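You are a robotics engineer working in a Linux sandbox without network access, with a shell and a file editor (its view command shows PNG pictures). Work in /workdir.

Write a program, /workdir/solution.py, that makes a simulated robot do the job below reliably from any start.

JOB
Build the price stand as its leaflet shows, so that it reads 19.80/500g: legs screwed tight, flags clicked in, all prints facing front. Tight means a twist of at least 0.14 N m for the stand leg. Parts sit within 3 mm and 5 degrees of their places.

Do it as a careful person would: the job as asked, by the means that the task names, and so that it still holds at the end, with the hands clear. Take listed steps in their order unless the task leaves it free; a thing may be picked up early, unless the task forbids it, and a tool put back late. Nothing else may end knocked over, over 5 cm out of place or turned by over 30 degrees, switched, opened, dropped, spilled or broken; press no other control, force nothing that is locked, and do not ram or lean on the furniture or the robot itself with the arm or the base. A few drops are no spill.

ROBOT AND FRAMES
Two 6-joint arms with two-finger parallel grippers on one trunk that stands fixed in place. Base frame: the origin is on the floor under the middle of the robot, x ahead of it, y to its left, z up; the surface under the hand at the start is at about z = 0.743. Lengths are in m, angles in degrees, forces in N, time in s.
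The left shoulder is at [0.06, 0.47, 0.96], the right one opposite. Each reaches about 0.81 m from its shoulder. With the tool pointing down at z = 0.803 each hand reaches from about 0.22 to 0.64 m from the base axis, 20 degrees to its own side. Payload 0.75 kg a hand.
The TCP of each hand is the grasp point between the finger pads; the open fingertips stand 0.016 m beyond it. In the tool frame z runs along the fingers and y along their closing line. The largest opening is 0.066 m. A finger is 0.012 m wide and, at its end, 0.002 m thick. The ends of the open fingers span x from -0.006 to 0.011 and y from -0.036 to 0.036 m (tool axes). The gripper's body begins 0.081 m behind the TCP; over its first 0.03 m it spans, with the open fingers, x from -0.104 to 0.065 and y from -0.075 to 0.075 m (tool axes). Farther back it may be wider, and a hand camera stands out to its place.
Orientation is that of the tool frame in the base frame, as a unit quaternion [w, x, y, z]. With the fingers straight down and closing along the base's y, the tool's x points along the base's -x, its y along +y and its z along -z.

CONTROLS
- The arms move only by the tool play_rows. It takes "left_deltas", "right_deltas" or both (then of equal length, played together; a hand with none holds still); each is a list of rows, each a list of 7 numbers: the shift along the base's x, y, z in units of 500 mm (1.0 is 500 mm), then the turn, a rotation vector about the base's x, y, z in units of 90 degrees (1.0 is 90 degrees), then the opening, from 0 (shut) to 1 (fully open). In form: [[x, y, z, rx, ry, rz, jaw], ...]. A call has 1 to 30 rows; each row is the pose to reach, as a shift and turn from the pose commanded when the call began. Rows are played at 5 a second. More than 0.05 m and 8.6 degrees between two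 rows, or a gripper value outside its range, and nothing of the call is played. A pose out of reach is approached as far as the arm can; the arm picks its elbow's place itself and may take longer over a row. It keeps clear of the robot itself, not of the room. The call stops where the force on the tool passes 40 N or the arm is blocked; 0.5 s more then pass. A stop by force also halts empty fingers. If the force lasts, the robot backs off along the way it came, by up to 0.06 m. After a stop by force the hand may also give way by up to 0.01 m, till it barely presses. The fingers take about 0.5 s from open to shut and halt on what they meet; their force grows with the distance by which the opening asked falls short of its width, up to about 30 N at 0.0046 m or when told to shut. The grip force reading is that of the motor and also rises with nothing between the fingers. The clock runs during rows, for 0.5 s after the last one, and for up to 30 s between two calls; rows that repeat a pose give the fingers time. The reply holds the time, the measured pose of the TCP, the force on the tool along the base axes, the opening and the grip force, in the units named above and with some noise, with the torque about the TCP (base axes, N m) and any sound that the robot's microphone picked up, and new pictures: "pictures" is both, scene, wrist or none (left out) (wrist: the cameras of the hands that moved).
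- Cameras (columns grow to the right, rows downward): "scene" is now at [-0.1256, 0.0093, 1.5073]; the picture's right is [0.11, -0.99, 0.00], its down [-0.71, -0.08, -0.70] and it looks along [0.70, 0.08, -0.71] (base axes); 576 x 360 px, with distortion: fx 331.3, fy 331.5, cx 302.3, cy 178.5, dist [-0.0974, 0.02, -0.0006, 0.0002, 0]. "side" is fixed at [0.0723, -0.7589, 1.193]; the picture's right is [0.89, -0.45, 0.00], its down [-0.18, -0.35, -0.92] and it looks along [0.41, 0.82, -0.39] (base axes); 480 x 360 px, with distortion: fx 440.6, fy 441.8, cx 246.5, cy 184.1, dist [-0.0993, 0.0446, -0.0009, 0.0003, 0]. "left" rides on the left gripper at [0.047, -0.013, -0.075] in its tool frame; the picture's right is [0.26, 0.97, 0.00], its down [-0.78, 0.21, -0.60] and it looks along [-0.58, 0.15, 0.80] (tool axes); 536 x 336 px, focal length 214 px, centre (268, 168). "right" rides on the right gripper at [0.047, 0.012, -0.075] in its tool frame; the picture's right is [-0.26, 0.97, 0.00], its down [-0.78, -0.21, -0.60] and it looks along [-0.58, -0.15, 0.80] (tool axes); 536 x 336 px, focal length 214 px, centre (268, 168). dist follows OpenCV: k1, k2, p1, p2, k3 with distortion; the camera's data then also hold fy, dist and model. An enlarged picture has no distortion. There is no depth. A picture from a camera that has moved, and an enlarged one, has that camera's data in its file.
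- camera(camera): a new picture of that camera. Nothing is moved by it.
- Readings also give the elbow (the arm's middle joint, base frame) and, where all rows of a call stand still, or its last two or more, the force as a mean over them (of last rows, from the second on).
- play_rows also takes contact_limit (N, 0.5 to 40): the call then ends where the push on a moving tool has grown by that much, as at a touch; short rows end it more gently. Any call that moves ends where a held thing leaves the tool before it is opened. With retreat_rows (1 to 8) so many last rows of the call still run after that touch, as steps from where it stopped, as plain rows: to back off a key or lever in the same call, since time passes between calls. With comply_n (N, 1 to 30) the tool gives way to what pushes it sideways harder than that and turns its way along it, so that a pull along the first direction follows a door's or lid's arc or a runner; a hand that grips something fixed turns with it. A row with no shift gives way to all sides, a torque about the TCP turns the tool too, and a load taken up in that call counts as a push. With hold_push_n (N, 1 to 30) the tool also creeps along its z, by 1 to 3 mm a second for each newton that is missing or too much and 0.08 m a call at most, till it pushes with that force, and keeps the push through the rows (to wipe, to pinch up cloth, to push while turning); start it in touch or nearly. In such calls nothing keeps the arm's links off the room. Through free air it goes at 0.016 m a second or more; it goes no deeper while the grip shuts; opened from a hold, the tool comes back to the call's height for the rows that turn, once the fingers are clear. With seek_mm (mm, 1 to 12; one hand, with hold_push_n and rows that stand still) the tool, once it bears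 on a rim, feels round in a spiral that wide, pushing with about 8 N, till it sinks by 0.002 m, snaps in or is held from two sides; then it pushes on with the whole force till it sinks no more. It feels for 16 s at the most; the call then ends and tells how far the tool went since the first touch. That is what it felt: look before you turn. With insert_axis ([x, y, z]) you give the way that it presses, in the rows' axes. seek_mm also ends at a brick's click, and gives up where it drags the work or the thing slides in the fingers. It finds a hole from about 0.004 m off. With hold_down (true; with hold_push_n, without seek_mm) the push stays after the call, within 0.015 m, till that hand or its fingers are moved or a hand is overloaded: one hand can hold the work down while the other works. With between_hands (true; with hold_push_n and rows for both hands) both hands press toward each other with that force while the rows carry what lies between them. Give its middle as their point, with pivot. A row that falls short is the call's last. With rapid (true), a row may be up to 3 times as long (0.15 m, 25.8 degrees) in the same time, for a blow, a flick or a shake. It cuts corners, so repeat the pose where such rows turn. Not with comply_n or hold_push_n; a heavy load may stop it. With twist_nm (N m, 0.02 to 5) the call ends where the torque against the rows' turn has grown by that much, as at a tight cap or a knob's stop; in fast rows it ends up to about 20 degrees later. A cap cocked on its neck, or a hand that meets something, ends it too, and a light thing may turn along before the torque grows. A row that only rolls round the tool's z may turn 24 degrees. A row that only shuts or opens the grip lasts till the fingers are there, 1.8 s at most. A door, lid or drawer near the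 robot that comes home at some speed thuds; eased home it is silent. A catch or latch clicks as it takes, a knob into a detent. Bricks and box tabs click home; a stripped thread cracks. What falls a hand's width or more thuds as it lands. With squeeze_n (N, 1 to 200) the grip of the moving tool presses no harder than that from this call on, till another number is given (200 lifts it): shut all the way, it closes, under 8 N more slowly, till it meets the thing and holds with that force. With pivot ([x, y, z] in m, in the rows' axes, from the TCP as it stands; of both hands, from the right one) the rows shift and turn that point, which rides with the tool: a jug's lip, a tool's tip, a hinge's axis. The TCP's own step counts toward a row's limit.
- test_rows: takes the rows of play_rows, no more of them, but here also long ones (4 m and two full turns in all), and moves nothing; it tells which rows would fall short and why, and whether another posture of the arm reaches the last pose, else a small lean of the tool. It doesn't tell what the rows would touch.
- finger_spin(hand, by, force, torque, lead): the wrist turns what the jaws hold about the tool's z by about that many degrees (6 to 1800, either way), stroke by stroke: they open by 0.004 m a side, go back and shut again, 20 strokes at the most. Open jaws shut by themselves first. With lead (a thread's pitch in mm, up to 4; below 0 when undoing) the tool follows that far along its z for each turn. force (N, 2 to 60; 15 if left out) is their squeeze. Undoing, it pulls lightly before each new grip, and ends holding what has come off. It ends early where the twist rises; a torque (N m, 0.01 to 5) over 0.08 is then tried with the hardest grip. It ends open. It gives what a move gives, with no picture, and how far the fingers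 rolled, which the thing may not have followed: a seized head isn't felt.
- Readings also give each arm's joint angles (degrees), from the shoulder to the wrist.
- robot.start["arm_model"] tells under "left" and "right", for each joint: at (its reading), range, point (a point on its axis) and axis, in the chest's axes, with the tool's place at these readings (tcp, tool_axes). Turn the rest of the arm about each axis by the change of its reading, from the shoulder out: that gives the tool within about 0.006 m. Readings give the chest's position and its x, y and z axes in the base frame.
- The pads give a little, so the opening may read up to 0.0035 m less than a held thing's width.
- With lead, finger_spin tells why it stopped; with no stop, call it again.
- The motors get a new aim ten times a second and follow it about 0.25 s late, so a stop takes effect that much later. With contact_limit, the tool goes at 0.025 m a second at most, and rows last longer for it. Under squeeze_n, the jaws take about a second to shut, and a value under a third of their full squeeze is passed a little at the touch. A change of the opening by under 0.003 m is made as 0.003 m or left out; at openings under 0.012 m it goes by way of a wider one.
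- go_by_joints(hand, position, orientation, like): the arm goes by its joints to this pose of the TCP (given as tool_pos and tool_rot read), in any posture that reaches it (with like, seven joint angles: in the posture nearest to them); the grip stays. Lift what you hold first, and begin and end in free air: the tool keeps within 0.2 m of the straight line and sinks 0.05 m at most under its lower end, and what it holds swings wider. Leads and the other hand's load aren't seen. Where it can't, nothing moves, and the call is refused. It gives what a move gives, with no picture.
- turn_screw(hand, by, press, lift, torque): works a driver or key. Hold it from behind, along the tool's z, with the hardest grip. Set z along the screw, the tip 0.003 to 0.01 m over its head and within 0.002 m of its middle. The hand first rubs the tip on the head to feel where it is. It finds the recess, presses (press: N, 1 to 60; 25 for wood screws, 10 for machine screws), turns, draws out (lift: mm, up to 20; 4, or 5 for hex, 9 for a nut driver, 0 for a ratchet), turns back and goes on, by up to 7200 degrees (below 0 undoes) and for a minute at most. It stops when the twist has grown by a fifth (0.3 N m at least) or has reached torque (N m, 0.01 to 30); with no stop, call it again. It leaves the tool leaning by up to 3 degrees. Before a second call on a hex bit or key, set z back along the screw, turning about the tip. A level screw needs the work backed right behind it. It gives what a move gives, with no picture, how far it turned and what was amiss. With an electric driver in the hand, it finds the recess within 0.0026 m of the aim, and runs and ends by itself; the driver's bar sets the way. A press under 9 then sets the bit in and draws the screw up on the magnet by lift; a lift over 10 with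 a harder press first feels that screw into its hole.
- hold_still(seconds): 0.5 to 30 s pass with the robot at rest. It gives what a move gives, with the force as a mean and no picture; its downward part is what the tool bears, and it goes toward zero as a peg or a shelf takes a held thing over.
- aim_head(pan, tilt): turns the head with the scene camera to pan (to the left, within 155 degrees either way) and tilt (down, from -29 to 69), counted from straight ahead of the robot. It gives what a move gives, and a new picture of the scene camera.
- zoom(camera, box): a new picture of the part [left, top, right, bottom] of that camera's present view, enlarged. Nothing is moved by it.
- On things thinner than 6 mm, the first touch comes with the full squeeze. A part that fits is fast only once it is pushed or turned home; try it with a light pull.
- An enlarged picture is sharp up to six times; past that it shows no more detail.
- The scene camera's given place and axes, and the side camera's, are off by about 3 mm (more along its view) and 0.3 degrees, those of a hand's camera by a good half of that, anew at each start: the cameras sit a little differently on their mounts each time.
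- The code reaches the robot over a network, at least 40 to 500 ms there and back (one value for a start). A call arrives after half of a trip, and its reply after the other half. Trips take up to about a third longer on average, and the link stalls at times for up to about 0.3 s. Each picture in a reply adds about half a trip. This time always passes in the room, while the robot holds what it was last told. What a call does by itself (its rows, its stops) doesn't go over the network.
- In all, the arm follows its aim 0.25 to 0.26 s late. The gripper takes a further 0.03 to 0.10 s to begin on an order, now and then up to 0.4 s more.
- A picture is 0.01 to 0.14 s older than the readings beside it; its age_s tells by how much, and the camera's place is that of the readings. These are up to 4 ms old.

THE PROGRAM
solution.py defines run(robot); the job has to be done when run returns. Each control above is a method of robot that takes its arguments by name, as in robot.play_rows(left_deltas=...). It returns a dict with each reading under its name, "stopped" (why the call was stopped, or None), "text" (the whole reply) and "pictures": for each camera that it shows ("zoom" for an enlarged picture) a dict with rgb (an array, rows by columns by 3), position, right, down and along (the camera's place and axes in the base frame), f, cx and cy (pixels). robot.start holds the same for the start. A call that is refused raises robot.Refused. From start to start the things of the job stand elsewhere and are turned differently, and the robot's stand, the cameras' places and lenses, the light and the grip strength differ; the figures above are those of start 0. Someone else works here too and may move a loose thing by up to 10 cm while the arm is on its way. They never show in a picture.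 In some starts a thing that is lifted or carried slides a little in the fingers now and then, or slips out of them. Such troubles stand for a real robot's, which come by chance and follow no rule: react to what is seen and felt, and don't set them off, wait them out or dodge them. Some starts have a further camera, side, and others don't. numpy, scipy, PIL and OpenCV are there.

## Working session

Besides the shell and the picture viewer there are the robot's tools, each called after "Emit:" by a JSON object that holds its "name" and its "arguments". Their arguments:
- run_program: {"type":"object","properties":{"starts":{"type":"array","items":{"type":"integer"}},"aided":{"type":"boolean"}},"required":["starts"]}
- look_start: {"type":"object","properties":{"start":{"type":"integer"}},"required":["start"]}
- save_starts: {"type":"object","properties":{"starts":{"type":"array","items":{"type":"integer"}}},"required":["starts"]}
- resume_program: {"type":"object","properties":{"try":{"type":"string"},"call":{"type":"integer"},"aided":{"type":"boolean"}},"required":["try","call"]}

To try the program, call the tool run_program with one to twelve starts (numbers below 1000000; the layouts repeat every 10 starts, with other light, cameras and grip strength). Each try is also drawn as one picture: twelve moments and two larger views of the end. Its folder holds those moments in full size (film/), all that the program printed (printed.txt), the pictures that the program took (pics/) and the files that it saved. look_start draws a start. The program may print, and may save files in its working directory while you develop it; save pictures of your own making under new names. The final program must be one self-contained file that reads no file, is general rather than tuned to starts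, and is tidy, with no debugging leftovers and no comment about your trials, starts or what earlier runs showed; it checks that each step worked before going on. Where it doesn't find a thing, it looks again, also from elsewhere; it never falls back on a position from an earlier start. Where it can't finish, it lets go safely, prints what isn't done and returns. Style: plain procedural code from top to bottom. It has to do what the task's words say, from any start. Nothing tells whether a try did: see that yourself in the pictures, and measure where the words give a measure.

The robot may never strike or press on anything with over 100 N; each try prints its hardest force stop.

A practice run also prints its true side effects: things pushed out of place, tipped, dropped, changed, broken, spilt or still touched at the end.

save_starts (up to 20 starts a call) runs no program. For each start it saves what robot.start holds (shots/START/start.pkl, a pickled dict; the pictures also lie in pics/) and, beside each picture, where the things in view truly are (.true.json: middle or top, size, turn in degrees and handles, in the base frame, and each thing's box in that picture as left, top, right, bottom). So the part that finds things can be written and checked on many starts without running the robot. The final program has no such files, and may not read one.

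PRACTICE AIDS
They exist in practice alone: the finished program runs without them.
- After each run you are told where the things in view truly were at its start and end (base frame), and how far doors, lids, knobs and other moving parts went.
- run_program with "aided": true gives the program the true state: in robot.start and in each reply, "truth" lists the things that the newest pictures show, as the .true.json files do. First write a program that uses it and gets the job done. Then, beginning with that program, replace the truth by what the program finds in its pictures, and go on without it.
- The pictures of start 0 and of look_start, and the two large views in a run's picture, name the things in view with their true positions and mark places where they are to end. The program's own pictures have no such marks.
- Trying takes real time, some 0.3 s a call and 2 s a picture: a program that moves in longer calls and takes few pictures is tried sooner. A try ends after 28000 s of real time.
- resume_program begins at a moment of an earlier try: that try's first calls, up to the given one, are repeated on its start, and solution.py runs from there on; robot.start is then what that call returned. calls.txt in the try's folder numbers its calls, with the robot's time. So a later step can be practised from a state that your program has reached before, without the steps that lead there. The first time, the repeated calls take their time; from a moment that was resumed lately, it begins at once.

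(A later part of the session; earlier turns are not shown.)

```bash
cd /workdir && cat src/p5.py
```

```text
# ---------------------------------------------------------------------------- finding things

COUNTS = {"card": 1, "star": 1, "round": 1, "rail": 1, "foot": 1,
          "tile44": 1, "tile30": 8, "tile16": 1, "leg": 2}
BONUS = {"lying": 0.0, "leaning": -0.1}
LEAST_MARK = {"card": 1.15, "star": 1.42, "round": 1.42}
WORK_AREA = np.array([(x, y, 0.0) for x in (-235, 270) for y in (-370, 370)])


def outline_of(shape):
    """Some of the edge samples of a shape, with its turned parts taken as prisms."""
    edges = [shape["edges"]]
    for x, y, profile in shape["lathes"]:
        for (r0, z0), (r1, z1) in zip(profile, profile[1:]):
            for a in np.arange(12 if z1 - z0 > 3 else 0) * 30:
                out, n1, n2 = rot(np.outer((a + np.array([0, -15, 15])) * DEG, EZ)) @ EX
                edges.append(line((x, y, z0) + r0 * out, (x, y, z1) + r1 * out, n1, n2))
    edges = np.vstack(edges)
    edges = edges[(edges[:, 6:9] * edges[:, 9:]).sum(1) < 0.99]
    return edges[::len(edges) // (280 if shape["lathes"] else 80)]


OUTLINES = {kind: outline_of(shape) for kind, shape in SHAPES.items()}


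def tint(view, colour):
    """How far each pixel has a colour, from 0 to 1."""
    r, g, b = np.moveaxis(view["tones"] ** 2, 2, 0)
    most = np.maximum(r, g)
    u, v = (g - b) / most, (r - g) / most
    tests = {"yellow": (u - 0.8 * v - 0.25, v + 0.14, 0.33 - v),
             "orange": (u - 0.18, v - 0.33, 0.75 - v), "red": (v - 0.65, 0.18 - u),
             "green": (u - 0.3, -v - 0.48), "steel": (0 * u - 0.02, 0.1 - np.hypot(u, v) / 2),
             "dark": (0.62 - most / np.median(most), 0.25 - np.abs(u), 0.25 - np.abs(v))}
    return np.clip(0.5 + np.min(tests[colour], 0) / 0.1, 0, 1)


def open_pixels(view, names):
    """The pixels that show neither the robot nor the named parts."""
    mask = np.ones(view["rgb"].shape[:2], np.float32)
    for name in names:
        for box in shape_of(name)["boxes"] + np.tile([-1, 1], 3):
            points = [(x, y, z) for x in box[:2] for y in box[2:4] for z in box[4:]]
            pixels, depth = project(view, apply(where(name), points))
            if depth.min() > 10:
                cv2.fillConvexPoly(mask, cv2.convexHull(np.int32(pixels.round())), 0)
    middles, radii = view["balls"]
    for pixel, depth, radius in zip(*project(view, middles), radii):
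        if depth > radius + 15:
            cv2.circle(mask, np.int32(pixel).tolist(), int(view["f"] * 1.2 * radius / depth), 0, -1)
    return mask


def outline_scores(view, kind, T, layers, blur):
    """How well the outlines of a part at these poses lie on edges and enclose its colour."""
    edges, scores = OUTLINES[kind], []
    points, n1, n2 = edges[:, :3], edges[:, 6:9], edges[:, 9:]
    sharp = (n1 * n2).sum(1) < 0.8
    for T in np.array_split(T, len(T) // 2000 + 1):
        eye = apply(inv(T), view["T"][:3, 3])
        one, two = (eye @ n.T > (points * n).sum(1) for n in (n1, n2))
        i, j = np.nonzero((one != two) | (one & sharp))
        on, along, inside = (project(view, apply(T, points + d)[i, j])[0]
                             for d in (0, edges[:, 3:6], -2 * (n1 + n2)))
        within, beyond = (sample(layers, p, cv2.BORDER_CONSTANT) for p in (inside, 2 * on - inside))
        value = edge_agreement(view, on, unit(along - on), blur) + within[:, 0]
        value -= 0.5 * beyond[:, 0] * (one != two)[i, j]
        scores.append(np.bincount(i, within[:, 1] * value, len(T))
                      / np.bincount(i, 0.75 * within[:, 1] + 0.25, len(T)))
    return np.concatenate(scores)


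def terrain(points, names):
    """The height of the table, or of the named parts, under each point."""
    heights = np.full(len(points), TABLE_TOP)
    for T, half in solids([name for name in parts if name not in names]):
        over = (np.abs(apply(T, points)[:, :2]) < half[:2]).all(1)
        heights[over] = np.maximum(heights[over], inv(T)[2, 3] + half[2])
    return heights


def lying_poses(kind):
    """The ways a loose part can rest over the origin, and whether each is a leaning one."""
    flag = (0, 92, 25, 55, 85)
    tilts = {"leg": (0, 96.6), "foot": (0,), "rail": (0, 90), "card": (0, 90, 20, 45, 70),
             "star": flag, "round": flag}.get(kind, (0, 90, 25, 45, 65))
    ways = [(turn(EY, tilt * DEG), "leaning" if 0 < tilt < 90 else "lying",
             360 if tilt % 90 else 180) for tilt in tilts]
    ways += [(turn(EX, 90 * DEG), "lying", 180)] * kind.startswith("tile")
    ways += [(turn(EX, tilt * DEG), "leaning", 360) for tilt in (25, 55, 75) if tilts is flag]
    shape, poses = SHAPES[kind], []
    for T, rest, span in ways:
        T = T @ pose(-shape["centre"])
        T = up(-apply(T, shape["edges"][:, :3])[:, 2].min()) @ T
        step = 15 if shape["radius"] < 60 else 6
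        poses += [(turn(EZ, a * DEG) @ T, rest) for a in range(0, span, step)]
    return poses


def seats(kind):
    """The holders that a kind of part can sit in, as the parts they belong to and poses there."""
    if kind.startswith("tile"):
        places = [("board", (x, y, 29)) for x, y in RACK_SLOTS]
        places += [("rail", (POCKET_X, y, RAIL_TOP - POCKET_DEPTH + 28))
                   for y, width in POCKETS.values() if width >= int(kind[4:])]
    elif kind in ("star", "round"):
        places = [(parent, (x, s * y, z)) for s in (-1, 1)
                  for parent, x, y, z in (("board", -125, 60, 16),
                                          ("rail", 0, HOLE_Y, RAIL_TOP + 1))]
    else:
        places = {"card": [("board", (140, 0, 1)), ("rail", (SLOT_X, 0, RAIL_TOP - SLOT_DEPTH))],
                  "leg": [("foot", (0, y, FOOT_TOP + 4)) for y in (-STUD_Y, STUD_Y)],
                  "rail": [("foot", (0, 0, FOOT_TOP + LEG_SHOULDER))], "foot": []}[kind]
    yaws = np.arange(0, 180, 12) if kind in ("star", "round") else (0,)
    return [(parent, pose(p) @ turn(EZ, a * DEG)) for parent, p in places for a in yaws
            if known(parent) and (parent != "rail" or parts["rail"]["seated"])]


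def heart_of(kind):
    """The point in the midst of a part's colour."""
    return np.array((0, 0, 112.0)) if kind in ("star", "round") else SHAPES[kind]["centre"]


def candidates(view, kind, aim, reach):
    """The best different poses for a part that shows within a reach of a point in the view."""
    shape, layers, scale = SHAPES[kind], layers_for(view, kind), pixels_per_mm(view, aim)
    step = max(3, shape["radius"] / 12)
    grid = np.meshgrid(*(np.arange(a, b, step) for a, b in WORK_AREA[::3, :2].T), 0)
    grid = np.reshape(grid, (3, -1)).T
    grid[:, 2] = terrain(grid, ["board"] + ["foot"] * known("foot"))
    raised = np.c_[grid[:, :2], terrain(grid, ["rail"] * known("rail"))]
    grid = np.vstack([grid, raised[raised[:, 2] > grid[:, 2]]])
    ray = unit(aim - view["T"][:3, 3])
    grid = grid[np.linalg.norm(np.cross(grid - aim, ray), axis=1) < reach + shape["radius"]]
    busy = 5 * scale * np.linalg.norm(edge_field(view, 0), axis=2) * layers[..., 1]
    seeds = cv2.GaussianBlur(busy if kind == "leg" else layers[..., 0], (0, 0), 3 * scale)
    poses = [where(parent) @ T for parent, T in seats(kind)]
    rests = [parent for parent, _ in seats(kind)]
    for T, rest in lying_poses(kind):
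        pixels = project(view, grid + apply(T, heart_of(kind)))[0]
        shows = sample(seeds, pixels, cv2.BORDER_CONSTANT) > 0.4
        poses += list(pose(grid[shows]) @ T)
        rests += [rest] * shows.sum()
    poses, rests = np.reshape(poses, (-1, 4, 4)), np.array(rests)
    near = np.linalg.norm(np.cross(apply(poses, heart_of(kind)) - aim, ray), axis=1) < reach
    if not near.any():
        return []
    poses, rests = poses[near], rests[near]
    scores = outline_scores(view, kind, poses, layers, round(max(1, step * scale / 2.5), 1))
    scores += np.array([BONUS.get(rest, 0.25) for rest in rests]) * (0.3 if kind == "leg" else 1)
    scores += 0.012 * np.minimum(terrain(apply(poses, shape["centre"]), ["board"]), 0)
    order, best = np.argsort(-scores)[:8000], []
    poses, rests, scores = poses[order], rests[order], scores[order]
    hearts, axes = apply(poses, heart_of(kind)), np.abs(poses[:, :3, :3])
    left = np.ones(len(order), bool)
    while left.any() and len(best) < 80:
        k = left.argmax()
        best.append(dict(kind=kind, T=poses[k], score=scores[k], rest=str(rests[k]),
                         heart=hearts[k]))
        left &= ((np.linalg.norm(hearts - hearts[k], axis=1) > 4 * step) | (rests != rests[k])
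                 | ((np.abs(axes - axes[k]).max((1, 2)) > 0.4) & (reach < 200)))
    return best


def plainly_seated(guess):
    return guess["rest"] not in BONUS and guess["score"] > 1.25


def layers_for(view, kind):
    """For each pixel, whether it has a kind's colour and whether it is still to be explained."""
    grounds = [name for name in ("board", "rail", "foot") if known(name)]
    covers = [name for name in parts if known(name) and name not in grounds]
    free = open_pixels(view, covers + ["rail"] * (kind == "foot" and known("rail")))
    if kind == "leg":
        for name in grounds:
            edges = seen_edges(view, shape_of(name), where(name), [], 3000, False)
            for pixel in project(view, edges[:, :3])[0]:
                cv2.circle(free, np.int32(pixel.round()).tolist(), 2, 0, -1)
    return np.dstack([tint(view, SHAPES[kind]["colour"]) * free, free]).astype(np.float32)


def settle(view, guess):
    """Refines a candidate in a close view. Returns it with its fit and a mark of its worth."""
    kind, T, shape = guess["kind"], guess["T"], SHAPES[guess["kind"]]
    centre, layers, boxes = apply(T, shape["centre"]), layers_for(view, kind), screens()
    size, loose = max(3, shape["radius"] / 15), guess["rest"] in BONUS
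    spread = LOOSE * ((size, size, 0.6, 0.8, 0.8, 8 if size < 4 else 3) if guess["rest"] == "lying"
                      else (4, 4, 2, 10, 10, 10))
    prior = doubt("board" if loose else guess["rest"], view["camera"], centre)
    prior += np.diag(spread ** 2) if loose else spread_at(centre, 1.5 * PLAY[kind], heel(kind, T))

    def score(d, cov):
        blur = power_of_two(pixels_per_mm(view, centre) * np.sqrt(cov[0, 0]) / 3)
        return (outline_scores(view, kind, twist(d, centre) @ T, layers, blur)
                - 0.004 * (d @ np.linalg.inv(prior) * d).sum(1))

    if loose:
        d = search(score, np.zeros(6), prior, 4, 150)
        T, centre = twist(d, centre) @ T, centre + d[:3]
        prior = np.diag(np.minimum(spread, LOOSE * (1, 1, 1, 3, 3, 2)) ** 2)
    fit = fit_edges([view], shape, T, centre, prior, boxes)
    if fit is None or (loose and overlap(kind, fit["T"], boxes) > 4):
        return None
    outline = outline_scores(view, kind, fit["T"][None], layers, 1.0)[0]
    hull = cv2.convexHull(np.float32(project(view, apply(fit["T"], shape["corners"]))[0]))
    mark = fit["support"] + outline / (1.2 if kind == "leg" else 2) + BONUS.get(guess["rest"], 0.2)
    return dict(guess, fit=fit, spread=spread, outline=outline, mark=mark,
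                area=cv2.contourArea(hull))


def overlap(kind, T, boxes):
    """How deep a part at pose T would reach into the boxes."""
    points = apply(T, OUTLINES[kind][:, :3])
    return max((half - np.abs(apply(B, points))).min(1).max() for B, half in boxes)


def missing(kind):
    return COUNTS[kind] - sum(part["kind"] == kind and not part["lost"] for part in parts.values())


def find_in(view, kinds, aim):
    """Looks for the missing parts of these kinds in a view, and at each likely spot closely."""
    def best_first(view, aim, reach):
        guesses = [g for kind in kinds if missing(kind) for g in candidates(view, kind, aim, reach)]
        return sorted(guesses, key=lambda g: -g["score"] - plainly_seated(g))

    camera, tried, failures = view["camera"], [], 0
    for spot in best_first(view, aim, 1000):
        kind, shape = spot["kind"], SHAPES[spot["kind"]]
        pixel = project(view, spot["heart"][None])[0]
        reach = 0.6 * shape["radius"]
        apart = reach * pixels_per_mm(view, spot["heart"])
        if any(np.linalg.norm(pixel - old) < apart for old in tried):
            continue
        faint = spot["score"] < (0.25 if kind == "leg" else 0.5)
        if failures > 7 or faint or not any(map(missing, kinds)):
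            break
        if tried and sample(layers_for(view, kind), pixel)[0, 1] < 0.5 and kind != "leg":
            continue
        tried.append(pixel)
        region = round_about(apply(spot["T"], shape["centre"]), shape["radius"] + 15)
        close = snap(camera, box_round(camera, region))
        rivals = best_first(close, spot["heart"], reach)
        sorts = [(g["kind"], g["rest"]) for g in rivals]
        rivals = [g for k, g in enumerate(rivals) if k < 3
                  or (g["score"] > rivals[0]["score"] - 0.35 and sorts[k] not in sorts[:k])]
        rivals += [dict(g, T=twist(np.r_[0, 0, 0, np.pi * EZ], g["heart"]) @ g["T"])
                   for g in rivals if g["kind"] == "rail"]
        rivals = [r for r in (settle(close, g) for g in rivals) if r]
        best = max(rivals, key=lambda r: r["mark"] + 0.3 * (np.log(r["area"]) + plainly_seated(r)),
                   default=None)
        if (best and best["fit"]["support"] > 0.65 and best["mark"] > LEAST_MARK.get(kind, 1.25)
                and (best["outline"] > 0.85 or not best["kind"].startswith("tile"))):
            adopt(close, best)
        else:
            failures += 1


def adopt(view, find):
    """Enters a find among the parts, under the first name of its kind that is free."""
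    kind, fit, rest = find["kind"], find["fit"], find["rest"]
    names = [kind] if COUNTS[kind] == 1 else [f"{kind} {k}" for k in range(COUNTS[kind])]
    name = next(name for name in names if name not in parts or parts[name]["lost"])
    ways = [np.eye(4), turn(EZ, np.pi)] if kind in ("foot", "card", "star", "round") else []
    about = max(ways, key=lambda way: front_mark(view, name, fit["T"] @ way), default=np.eye(4))
    T = fit["T"] @ about
    if kind == "foot":
        flat = pose(T[:3, 3] * (1, 1, 0)) @ turn(EZ, np.arctan2(T[1, 0], T[0, 0]))
        put_part(name, kind, flat, 5 * SLIDING)
    else:
        put_part(name, kind, T, find["spread"])
    if rest not in BONUS:
        pin_down(name, rest, inv(where(rest)) @ find["T"] @ about, True)
    parts[name].update({"prints": np.zeros((len(TILES), 4)), "failed grasps": [],
                        "failed places": []})
    absorb(name, view["camera"], middle(name), inv(view["T"]) @ T, fit["info"], fit["pull"])
    read_tile(view, name, T)


def front_mark(view, name, T):
    """How well a view bears out that a part's front is where pose T has it."""
    if name == "foot":
        return T[:3, 0] @ (where(name)[:3, 0] if name in parts else EX)
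    facing = -np.sign(apply(inv(T), view["T"][:3, 3])[0])
    if name == "card":
        return facing
    points = [(-2.5 * facing, y, z) for y in range(-12, 13) for z in range(104, 121)]
    colours = sample(view["rgb"], project(view, apply(T, points))[0])
    return facing * ((colours.min(1) > 0.7 * colours.max(1)).mean() - 0.08)


# ---------------------------------------------------------------------------- reading the tiles
# Each tile gathers evidence for every print and for each of the four ways round that it can be.

TILES = {"yuan": "Y", "one": "1", "nine": "9", "point": ".", "eight": "8", "zero": "0",
         "weight": "/500g", "three": "3", "five": "5", "seven": "7"}
FLIPS = [np.eye(4)] + [turn(axis, np.pi) for axis in (EX, EY, EZ)]
FACES = ((pose((-5, 0, 0), np.c_[-EY, EZ, -EX]), 56), (pose((0, 0, 28), np.c_[-EY, EX, EZ]), 10))
YUAN = np.array([[(-9, 21), (0, 7.5)], [(9, 21), (0, 7.5)], [(0, 7.5), (0, -10)],
                 [(-6.5, 5), (6.5, 5)], [(-6.5, -2.3), (6.5, -2.3)]])
# The large digits are strokes between the corners of a seven-segment figure.
DIGITS = {"1": "gh", "9": "dcabfe", "8": "abfeacd", "0": "abfea", "3": "abdcdfe", "5": "bacdfe",
          "7": "abf"}
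NODES = dict(a=(-9.2, 23.5), b=(9.2, 23.5), c=(-9.2, 7.1), d=(9.2, 7.1), e=(-9.2, -9.3),
             f=(9.2, -9.3), g=(0, 23.5), h=(0, -9.3))


def tile_kind(tile):
    return f"tile{POCKETS.get(tile, (0, 30))[1]}"


ROWS = {kind: [k for k, tile in enumerate(TILES) if tile_kind(tile) == kind]
        for kind in map(tile_kind, TILES)}


def draw_print(tile, height):
    """The ink on a tile's front or on its top end, at two cells a mm."""
    text, front = TILES[tile], height > 10
    ink = np.zeros((10 * height, 10 * int(tile_kind(tile)[4:])), np.uint8)

    def draw(strokes, width):
        pixels = np.array(strokes) * (10, -10) + np.array(ink.shape[::-1]) / 2
        cv2.polylines(ink, np.int32(pixels), False, 255, int(10 * width))

    if text == "Y":
        draw(YUAN if front else 0.21 * (YUAN - (0, 5.5)), 3.2 if front else 1.0)
    elif text == ".":
        draw([[(0, -5 * front)] * 2], 8.5 if front else 3.8)
    elif front and text in DIGITS:
        draw([[NODES[node] for node in DIGITS[text]]], 4.7)
    elif text == "1":
        draw([[(-1.6, 2), (0.2, 3.1), (0.2, -3.1), (-1.8, -3.1), (2, -3.1)]], 1.2)
    else:
        page = cv2.putText(np.zeros((200, 600), np.uint8), text if front else text.strip("/"),
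                           (20, 120), cv2.FONT_HERSHEY_SIMPLEX, 3, 255, 13)
        x, y, w, h = cv2.boundingRect(page)
        size = (310, 110) if front else (200, 70) if len(text) > 1 else (49, 74)
        top, left = (ink.shape[0] - size[1]) // 2, (ink.shape[1] - size[0]) // 2
        ink[top:top + size[1], left:left + size[0]] = cv2.resize(page[y:y + h, x:x + w], size)
    return cv2.resize(np.float32(ink) / 255, None, fx=0.2, fy=0.2, interpolation=cv2.INTER_AREA)


PRINTS = {(tile, height): draw_print(tile, height) for tile in TILES for _, height in FACES}


def ink_edges(tile):
    """The outlines of the strokes on a tile's front; small lettering is left out."""
    ink, face = np.uint8(cv2.resize(PRINTS[tile, 56], None, fx=5, fy=5) > 0.5), FACES[0][0]
    edges = [np.zeros((0, 12))]
    contours = cv2.findContours(ink, cv2.RETR_LIST, cv2.CHAIN_APPROX_NONE)[0]
    for contour in contours if tile != "weight" else ():
        places = (contour[::10, 0] + 0.5 - np.array(ink.shape[::-1]) / 2) / (10, -10)
        points = apply(face, np.c_[places, np.zeros(len(places))])
        along = unit(np.roll(points, 1, 0) - np.roll(points, -1, 0))
        edges.append(np.c_[points, along, np.tile(face[:3, 2], (len(points), 2))])
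    return np.vstack(edges)


INK = {tile: ink_edges(tile) for tile in TILES}


def best_reading(name):
    """The likeliest print of a tile and way round, and by how much it leads the next best."""
    rows = ROWS[parts[name]["kind"]]
    evidence = parts[name]["prints"][rows]
    row, flip = np.unravel_index(evidence.argmax(), evidence.shape)
    return list(TILES)[rows[row]], FLIPS[flip], np.diff(np.sort(evidence, None))[-1]


def printed_shape(name):
    """The shape of a part; that of a tile that has been read takes in the edges of its print."""
    shape = shape_of(name)
    if name.startswith("tile"):
        tile, flip, lead = best_reading(name)
        if lead > 4:
            ink = (INK[tile].reshape(-1, 3) @ flip[:3, :3]).reshape(-1, 12)
            shape = dict(shape, edges=np.vstack([shape["edges"], ink]))
    return shape


def face_costs(view, name, face, height):
    """How badly a face fits a blank and each print; None if the view does not show it."""
    kind, eye = parts[name]["kind"], view["T"][:3, 3]
    width, facing = int(kind[4:]), unit(apply(inv(face), eye))[2]
    if facing < 0.2:
        return None
    v, u = np.mgrid[height / 2 - 0.25:-height / 2:-0.5, 0.25 - width / 2:width / 2:0.5]
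    points = apply(face, np.c_[u.ravel(), v.ravel(), 0 * u.ravel()])
    pixels = project(view, points)[0].reshape(u.shape + (2,))
    covered = hidden(points, eye, screens(name), view["balls"], 1).reshape(u.shape)
    shows = ~covered & in_frame(view, pixels)
    shows = np.float32(shows & (np.abs(u) < width / 2 - 1) & (np.abs(v) < height / 2 - 0.7))
    green = sample(view["tones"], pixels)[..., 1] ** 2
    kernel = np.ones((1, 17) if height == 10 else (17, 17), np.uint8)
    ink = shows * (1 - green / cv2.morphologyEx(green, cv2.MORPH_CLOSE, kernel))
    blur = np.hypot(0.5, 1.2 / np.linalg.norm(pixels[(0, 1), (1, 0)] - pixels[0, 0], axis=1))
    blank = (ink ** 2).sum() + 0.06 ** 2 * ink.size
    costs = np.full(len(TILES), blank)
    for k, tile in enumerate(TILES):
        if tile_kind(tile) == kind:
            glyph = cv2.GaussianBlur(PRINTS[tile, height], (0, 0), blur[0], sigmaY=blur[1])
            cross, energy = (cv2.matchTemplate(np.pad(a, 3), b, cv2.TM_CCORR)
                             for a, b in ((ink, glyph), (shows, glyph ** 2)))
            gain = np.clip(cross / (energy + 1e-6), min(facing, 0.45), 0.9)
            costs[k] += (gain ** 2 * energy - 2 * gain * cross).min()
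    return blank, costs


def read_tile(view, name, T):
    """Adds what a view shows of a tile's faces to its evidence."""
    if not name.startswith("tile") or best_reading(name)[2] > 40:
        return
    for face, height in FACES:
        seen = [face_costs(view, name, T @ flip @ face, height) for flip in FLIPS]
        if any(seen):
            blank = next(blank for blank, _ in filter(None, seen))
            costs = np.transpose([own[1] if own else np.full(len(TILES), blank) for own in seen])
            parts[name]["prints"] -= np.minimum(8 * (costs / costs.min() - 1), 10)


def tile_named(tile):
    """The part that is likeliest to be a tile, turned the way round that its prints show."""
    names = [name for name in parts if parts[name]["kind"] == tile_kind(tile) and known(name)]
    rows = ROWS[tile_kind(tile)]
    table = np.reshape([parts[name]["prints"][rows].max(1) for name in names], (-1, len(rows)))
    for i, j in zip(*linear_sum_assignment(table, maximize=True)):
        if list(TILES)[rows[j]] == tile:
            part, at, cov = parts[names[i]], nodes[names[i]]["at"], state["cov"]
            flip = (part["prints"][rows[j]] + (0.5, 0, 0, 0)).argmax()
            part["prints"] = part["prints"][:, np.arange(4) ^ flip]
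            nodes[names[i]]["T"] = nodes[names[i]]["T"] @ FLIPS[flip]
            cov[at] = adjoint(FLIPS[flip]) @ cov[at]
            cov[:, at] = cov[:, at] @ adjoint(FLIPS[flip]).T
            return names[i]
    return None
```

```bash
cd /workdir && cat tmp/q9.py && cat tmp/q10.py && cat src/p7.py
```

```text
import sys; sys.path.insert(0,'/workdir')
from dev import *
class Stop(Exception): pass
for d in sorted(glob.glob('/workdir/runs/02[8]_*')+glob.glob('/workdir/runs/03[37]_*')):
    run=d.split('/')[-1]; n=int(sorted(glob.glob(d+'/ov/*.pkl'))[0][-8:-4])
    v,_=load_look(run,n); sol.track_all(v); row=[]
    fs=sorted(glob.glob(d+'/pics/0[0-4]?_zoom.json')); js=[json.load(open(f)) for f in fs]
    k=max(i for i,j in enumerate(js[:14]) if abs(j['f']-v['f'])+abs(j['cx']-v['cx'])+abs(j['cy']-v['cy'])<0.3 and i+1<len(js) and js[i+1]['f']>1.5*j['f'])
    for i,kind in enumerate(('card','star','round')):
        j=js[k+1+i]
        sol.snap=lambda cam,box: make_view('scene',dict(f=j['f'],cx=j['cx'],cy=j['cy'],camera='scene',rgb=cv2.imread(fs[k+1+i][:-4]+'png')[...,::-1].copy()))
        c=sol.candidates(v,kind,WORK_AREA.mean(0),1000); c.sort(key=lambda g:-g['score']-sol.plainly_seated(g))
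        def adopt(view,b): row.append('%s %s %.2f -> %s s%.2f o%.2f m%.2f'%(kind,c[0]['rest'][:3],c[0]['score'],b['rest'][:3],b['fit']['support'],b['outline'],b['mark'])); raise Stop
        sol.adopt=adopt
        try: sol.find_in(v,[kind],WORK_AREA.mean(0)); row.append(kind+' NONE')
        except Stop: pass
    print(run[9:],' | '.join(row))
import sys,shutil; sys.path.insert(0,'/workdir')
from dev import *
run,n,kind,k=sys.argv[1],int(sys.argv[2]),sys.argv[3],sys.argv[4]
shutil.copy('/workdir/runs/037_start171/ck_ready.pkl','/workdir/runs/%s/'%run)
v,_=load_look(run,n); sol.track_all(v)
f='/workdir/runs/%s/pics/%s_zoom.'%(run,k); j=json.load(open(f+'json'))
close=make_view('scene',dict(f=j['f'],cx=j['cx'],cy=j['cy'],camera='scene',rgb=cv2.imread(f+'png')[...,::-1].copy()))
sol.snap=lambda cam,box: close
_s=sol.settle
def settle(view,g):
    r=_s(view,g); print('  try',g['rest'],'%.2f'%g['score'],g['T'][:3,3],g['T'][:3,2],g['T'][:3,0],r and 's%.2f o%.2f m%.2f'%(r['fit']['support'],r['outline'],r['mark'])); return r
sol.settle=settle
t=time.time(); sol.find_in(v,[kind],WORK_AREA.mean(0)); print('%.1fs'%(time.time()-t))
if known(kind):
    print(where(kind)); print(middle(kind), apply(where('base'),middle(kind)) ,apply(inv(where('base')),middle(kind)))
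    cv2.imwrite('/workdir/tmp/m.png',overlay(close,1.5,[kind])[...,::-1])
    print({k:(v if k!='square' else '') for k,v in (sol.plan(kind,sol.goal_of(kind)) or {}).items()})


# ---------------------------------------------------------------------------- the job
# Each item has the part it goes on, its pose there, and how deep it sinks below the rim.

PLACES = {
    "left leg": ("foot", pose((0, STUD_Y, FOOT_TOP + 5.5)), 6.5),
    "right leg": ("foot", pose((0, -STUD_Y, FOOT_TOP + 5.5)), 6.5),
    "rail": ("foot", up(FOOT_TOP + LEG_SHOULDER), LEG_TOP - LEG_SHOULDER),
    **{tile: ("rail", pose((POCKET_X, y, RAIL_TOP - POCKET_DEPTH + 28)), POCKET_DEPTH)
       for tile, (y, _) in POCKETS.items()},
    "card": ("rail", pose((SLOT_X, 0, RAIL_TOP - SLOT_DEPTH)), SLOT_DEPTH),
    "star": ("rail", pose((0, HOLE_Y, RAIL_TOP + 2)), PIN_LENGTH - 2),
    "round": ("rail", pose((0, -HOLE_Y, RAIL_TOP + 2)), PIN_LENGTH - 2),
}


def goal_of(item):
    """Where an item is to end, also while the rail is not yet on its legs."""
    parent, place, _ = PLACES[item]
    on_legs = parent == "foot" or parent_of("rail") == "foot"
    return (where(parent) if on_legs else goal_of("rail")) @ place


def part_for(item):
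    """The name of the part that is to become an item of the stand; None if it is missing."""
    if not known("foot") or not known("rail"):
        return None
    if item in TILES:
        return tile_named(item)
    if not item.endswith("leg"):
        return item if known(item) else None
    legs = [name for name in parts if parts[name]["kind"] == "leg" and known(name)]
    stud = goal_of(item)[:3, 3]
    away = {name: np.linalg.norm(middle(name) - stud) for name in legs}
    legs = [name for name in legs if parent_of(name) != "foot" or away[name] < 60]
    return min(legs, key=lambda name: (not held(name), away[name]), default=None)


def is_seated(item):
    name = part_for(item)
    if name is None or held(name):
        return False
    error = inv(goal_of(item)) @ where(name)
    if item.endswith("leg"):
        return np.hypot(*error[:2, 3]) < 3 and error[2, 3] < 3.5 and error[2, 2] > np.cos(9 * DEG)
    loose = {"star": 2.5, "round": 2.5, "card": 1.25}.get(item, 1)
    return np.linalg.norm(error[:3, 3]) < 2.7 * loose and angle(error) < 4.5 * loose * DEG


def lacks_rail(item):
    return PLACES[item][0] == "rail" and not is_seated("rail")


def carry_out(name, step, item=None):
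    """Takes a part, or puts the held part where the plan says."""
    if not held(name):
        return take(name, step, lambda: item is None or part_for(item) == name)
    if step["final"]:
        return put(name, *PLACES[item])
    return put(name, "board", step["target"], HOLDER_DEPTH.get(name, 0))


def set_aside(name, keep_free):
    """Sets a part down where it is out of the way and handy for later."""
    items = [item for item in PLACES if part_for(item) == name]
    goal = goal_of(items[0]) if items else where(name)
    for _ in range(6):
        step = known(name) and not state["search"] and plan(name, goal, keep_free=keep_free)
        if not step:
            return False
        was_held = held(name)
        if carry_out(name, step) and was_held:
            return True
    return False


def room_round(T, kind, margin):
    ends = apply(T, SHAPES[kind]["corners"])
    return placed_boxes(np.eye(4), np.c_[ends.min(0) - margin, ends.max(0) + margin].reshape(1, 6))


def free_hands(but=None):
    """Sets down whatever the hands hold, except one part."""
    for hand in HANDS:
        name = arms[hand]["held"]
        if name and name != but and holds(name):
            set_aside(name, placed_boxes(np.eye(4), SURROUNDINGS))
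            if held(name):
                put_back(name)


def in_the_way(name, goal):
    """Yields each loose part whose absence would let a part get to its goal, with the first step
    then. The nearest come first, and last those that are in the way together with others."""
    def distance(other):
        outline = apply(where(other), OUTLINES[parts[other]["kind"]][:, :3])
        return np.linalg.norm(outline[:, None] - (middle(name), goal[:3, 3]), axis=2).min()

    needed = {part_for(item) for item in PLACES if not is_seated(item)} - {None, name}
    others = sorted(needed, key=distance)
    step = plan(name, goal, others)
    if step is None:
        return
    for other in others:
        alone = plan(name, goal, [other])
        if alone:
            yield other, alone
    for other in sorted(others[::-1], key=lambda other: other not in HOLDER_DEPTH):
        fewer = [each for each in others if each != other]
        also = plan(name, goal, fewer)
        if also:
            others, step = fewer, also
    for other in others:
        yield other, step


def clear_way(name, item):
    """Moves a loose part that keeps the hands from an item or from its place. The card and the
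    flags cannot be set down, so one hand holds them up while the other moves the item out."""
    goal = goal_of(item)
    for other, step in in_the_way(name, goal):
        if other not in HOLDER_DEPTH:
            moved = set_aside(other, [box for T in (where(name), step["target"], goal)
                                      for box in room_round(T, parts[name]["kind"], 35)])
        else:
            keep_free = room_round(where(other), other, 20)
            arms[step["hand"]]["held"] = name
            lift = plan(other, where(other))
            arms[step["hand"]]["held"] = None
            moved = (bool(lift) and carry_out(other, lift) and park(lift["hand"])
                     and set_aside(name, keep_free))
        if moved or state["search"] or any(map(held, parts)):
            return moved
    return False


def clear_rail_room():
    """Moves the tiles that the hands could no longer reach once the rail is on."""
    room = [(-22, 22, -153, 153, -FOOT_TOP - LEG_SHOULDER, RAIL_TOP),
            (-16, -3, -120, 120, RAIL_TOP, 76)]
    rail = placed_boxes(goal_of("rail"), np.array(room, float))
    for tile in POCKETS:
        name = part_for(tile)
        if name:
            boxes = obstacles([name, "rail"])
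            now, later = (first_grasps(name, boxes + more)[1].min() for more in ([], rail))
            if later > now + 2.5:
                set_aside(name, rail)


def fit(item):
    """Brings an item to its place, step by step, looking again whenever something is amiss.
    Where no way is found, things are moved aside, and after that the margins are narrowed."""
    setbacks, knocks = 0, state["knocks"]
    for _ in range(30):
        if state["search"] or part_for(item) is None:
            survey()
        name = part_for(item)
        if is_seated(item) or setbacks > 3 or state["knocks"] > knocks + 4 or lacks_rail(item):
            break
        state["daring"] = setbacks >= 1
        free_hands(but=name)
        if state["search"] or (held(name) and not holds(name)):
            continue
        step = name and plan(name, goal_of(item))
        if step:
            carry_out(name, step, item)
        elif held(name):
            put_back(name)
            setbacks += 0.5
        else:
            setbacks += 0.4 if name and clear_way(name, item) else 1
    state["daring"] = False
    return is_seated(item)


def get_ready(robot):
    """Learns how the cameras sit, finds the board and then all the parts."""
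    begin(robot)
    ahead = np.array([450.0, 0, 750])
    add_node("base", "board", pose(-ahead))
    state["lens"]["scene"], state["search"] = robot.start["pictures"]["scene"], False
    for hand in HANDS:
        set_jaw(hand, FULL_OPENING)
        calibrate_mount(hand)
    for hand in HANDS:
        park(hand)
    shifts = (0, 0, 0), (0, 250, 0), (0, -250, 0), (150, 0, 0)
    if not any(find_board(ahead + shift) for shift in shifts):
        return False
    survey(least=2)
    return True


def fit_leg(item):
    return any(fit(item) and screw(part_for(item), PLACES[item][1][1, 3]) for _ in range(4))


def fit_on_stand(item):
    if not is_seated(item) and fit(item) and item == "card":
        stand_card_upright()
    return is_seated(item)


def look_over_stand():
    """Takes the hands away, looks at each part on the rail, and marks those that are gone."""
    for hand in HANDS:
        park(hand)
    all_in_place()
    for name in [name for name in parts if parent_of(name) == "rail"]:
        region = round_about(middle(name), shape_of(name)["radius"] + 12)
        if look("scene", region, 5, name).get(name, 1) < 0.5:
            lose(name)


def build():
    """Does the leaflet's steps in their order, and goes over them again till the stand is right.
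    Returns what is not done."""
    items = list(PLACES)
    for k, item in enumerate(items[:2]):
        if not fit_leg(item):
            return items[k:]
    clear_rail_room()
    clicked = False
    for _ in range(5):
        failed = next((item for item in items[2:] if not fit_on_stand(item)), None)
        if failed:
            left = [item for item in items[2:] if lacks_rail(item) or not is_seated(item)]
            if lacks_rail(failed):
                continue
            break
        clicked = clicked or click_flags()
        upright = stand_card_upright()
        look_over_stand()
        checks = {item: is_seated(item) for item in items[2:]}
        checks["clicking the flags in"] = clicked
        checks["standing the card upright"] = (upright and checks["card"]
                                               and abs(card_lean()) < MOST_LEAN)
        left = [step for step, done in checks.items() if not done]
        if not left:
            break
    return left


def run(robot):
    left = ["everything, as the work board was not found"]
    try:
        if get_ready(robot):
            left = build()
    except robot.Refused as refusal:
        left = [f"the rest of the job, as the robot refused a move ({refusal})"]
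    free_hands()
    for hand in HANDS:
        park(hand)
    print("Not done: " + ", ".join(left) if left else "The price stand is built.")
```

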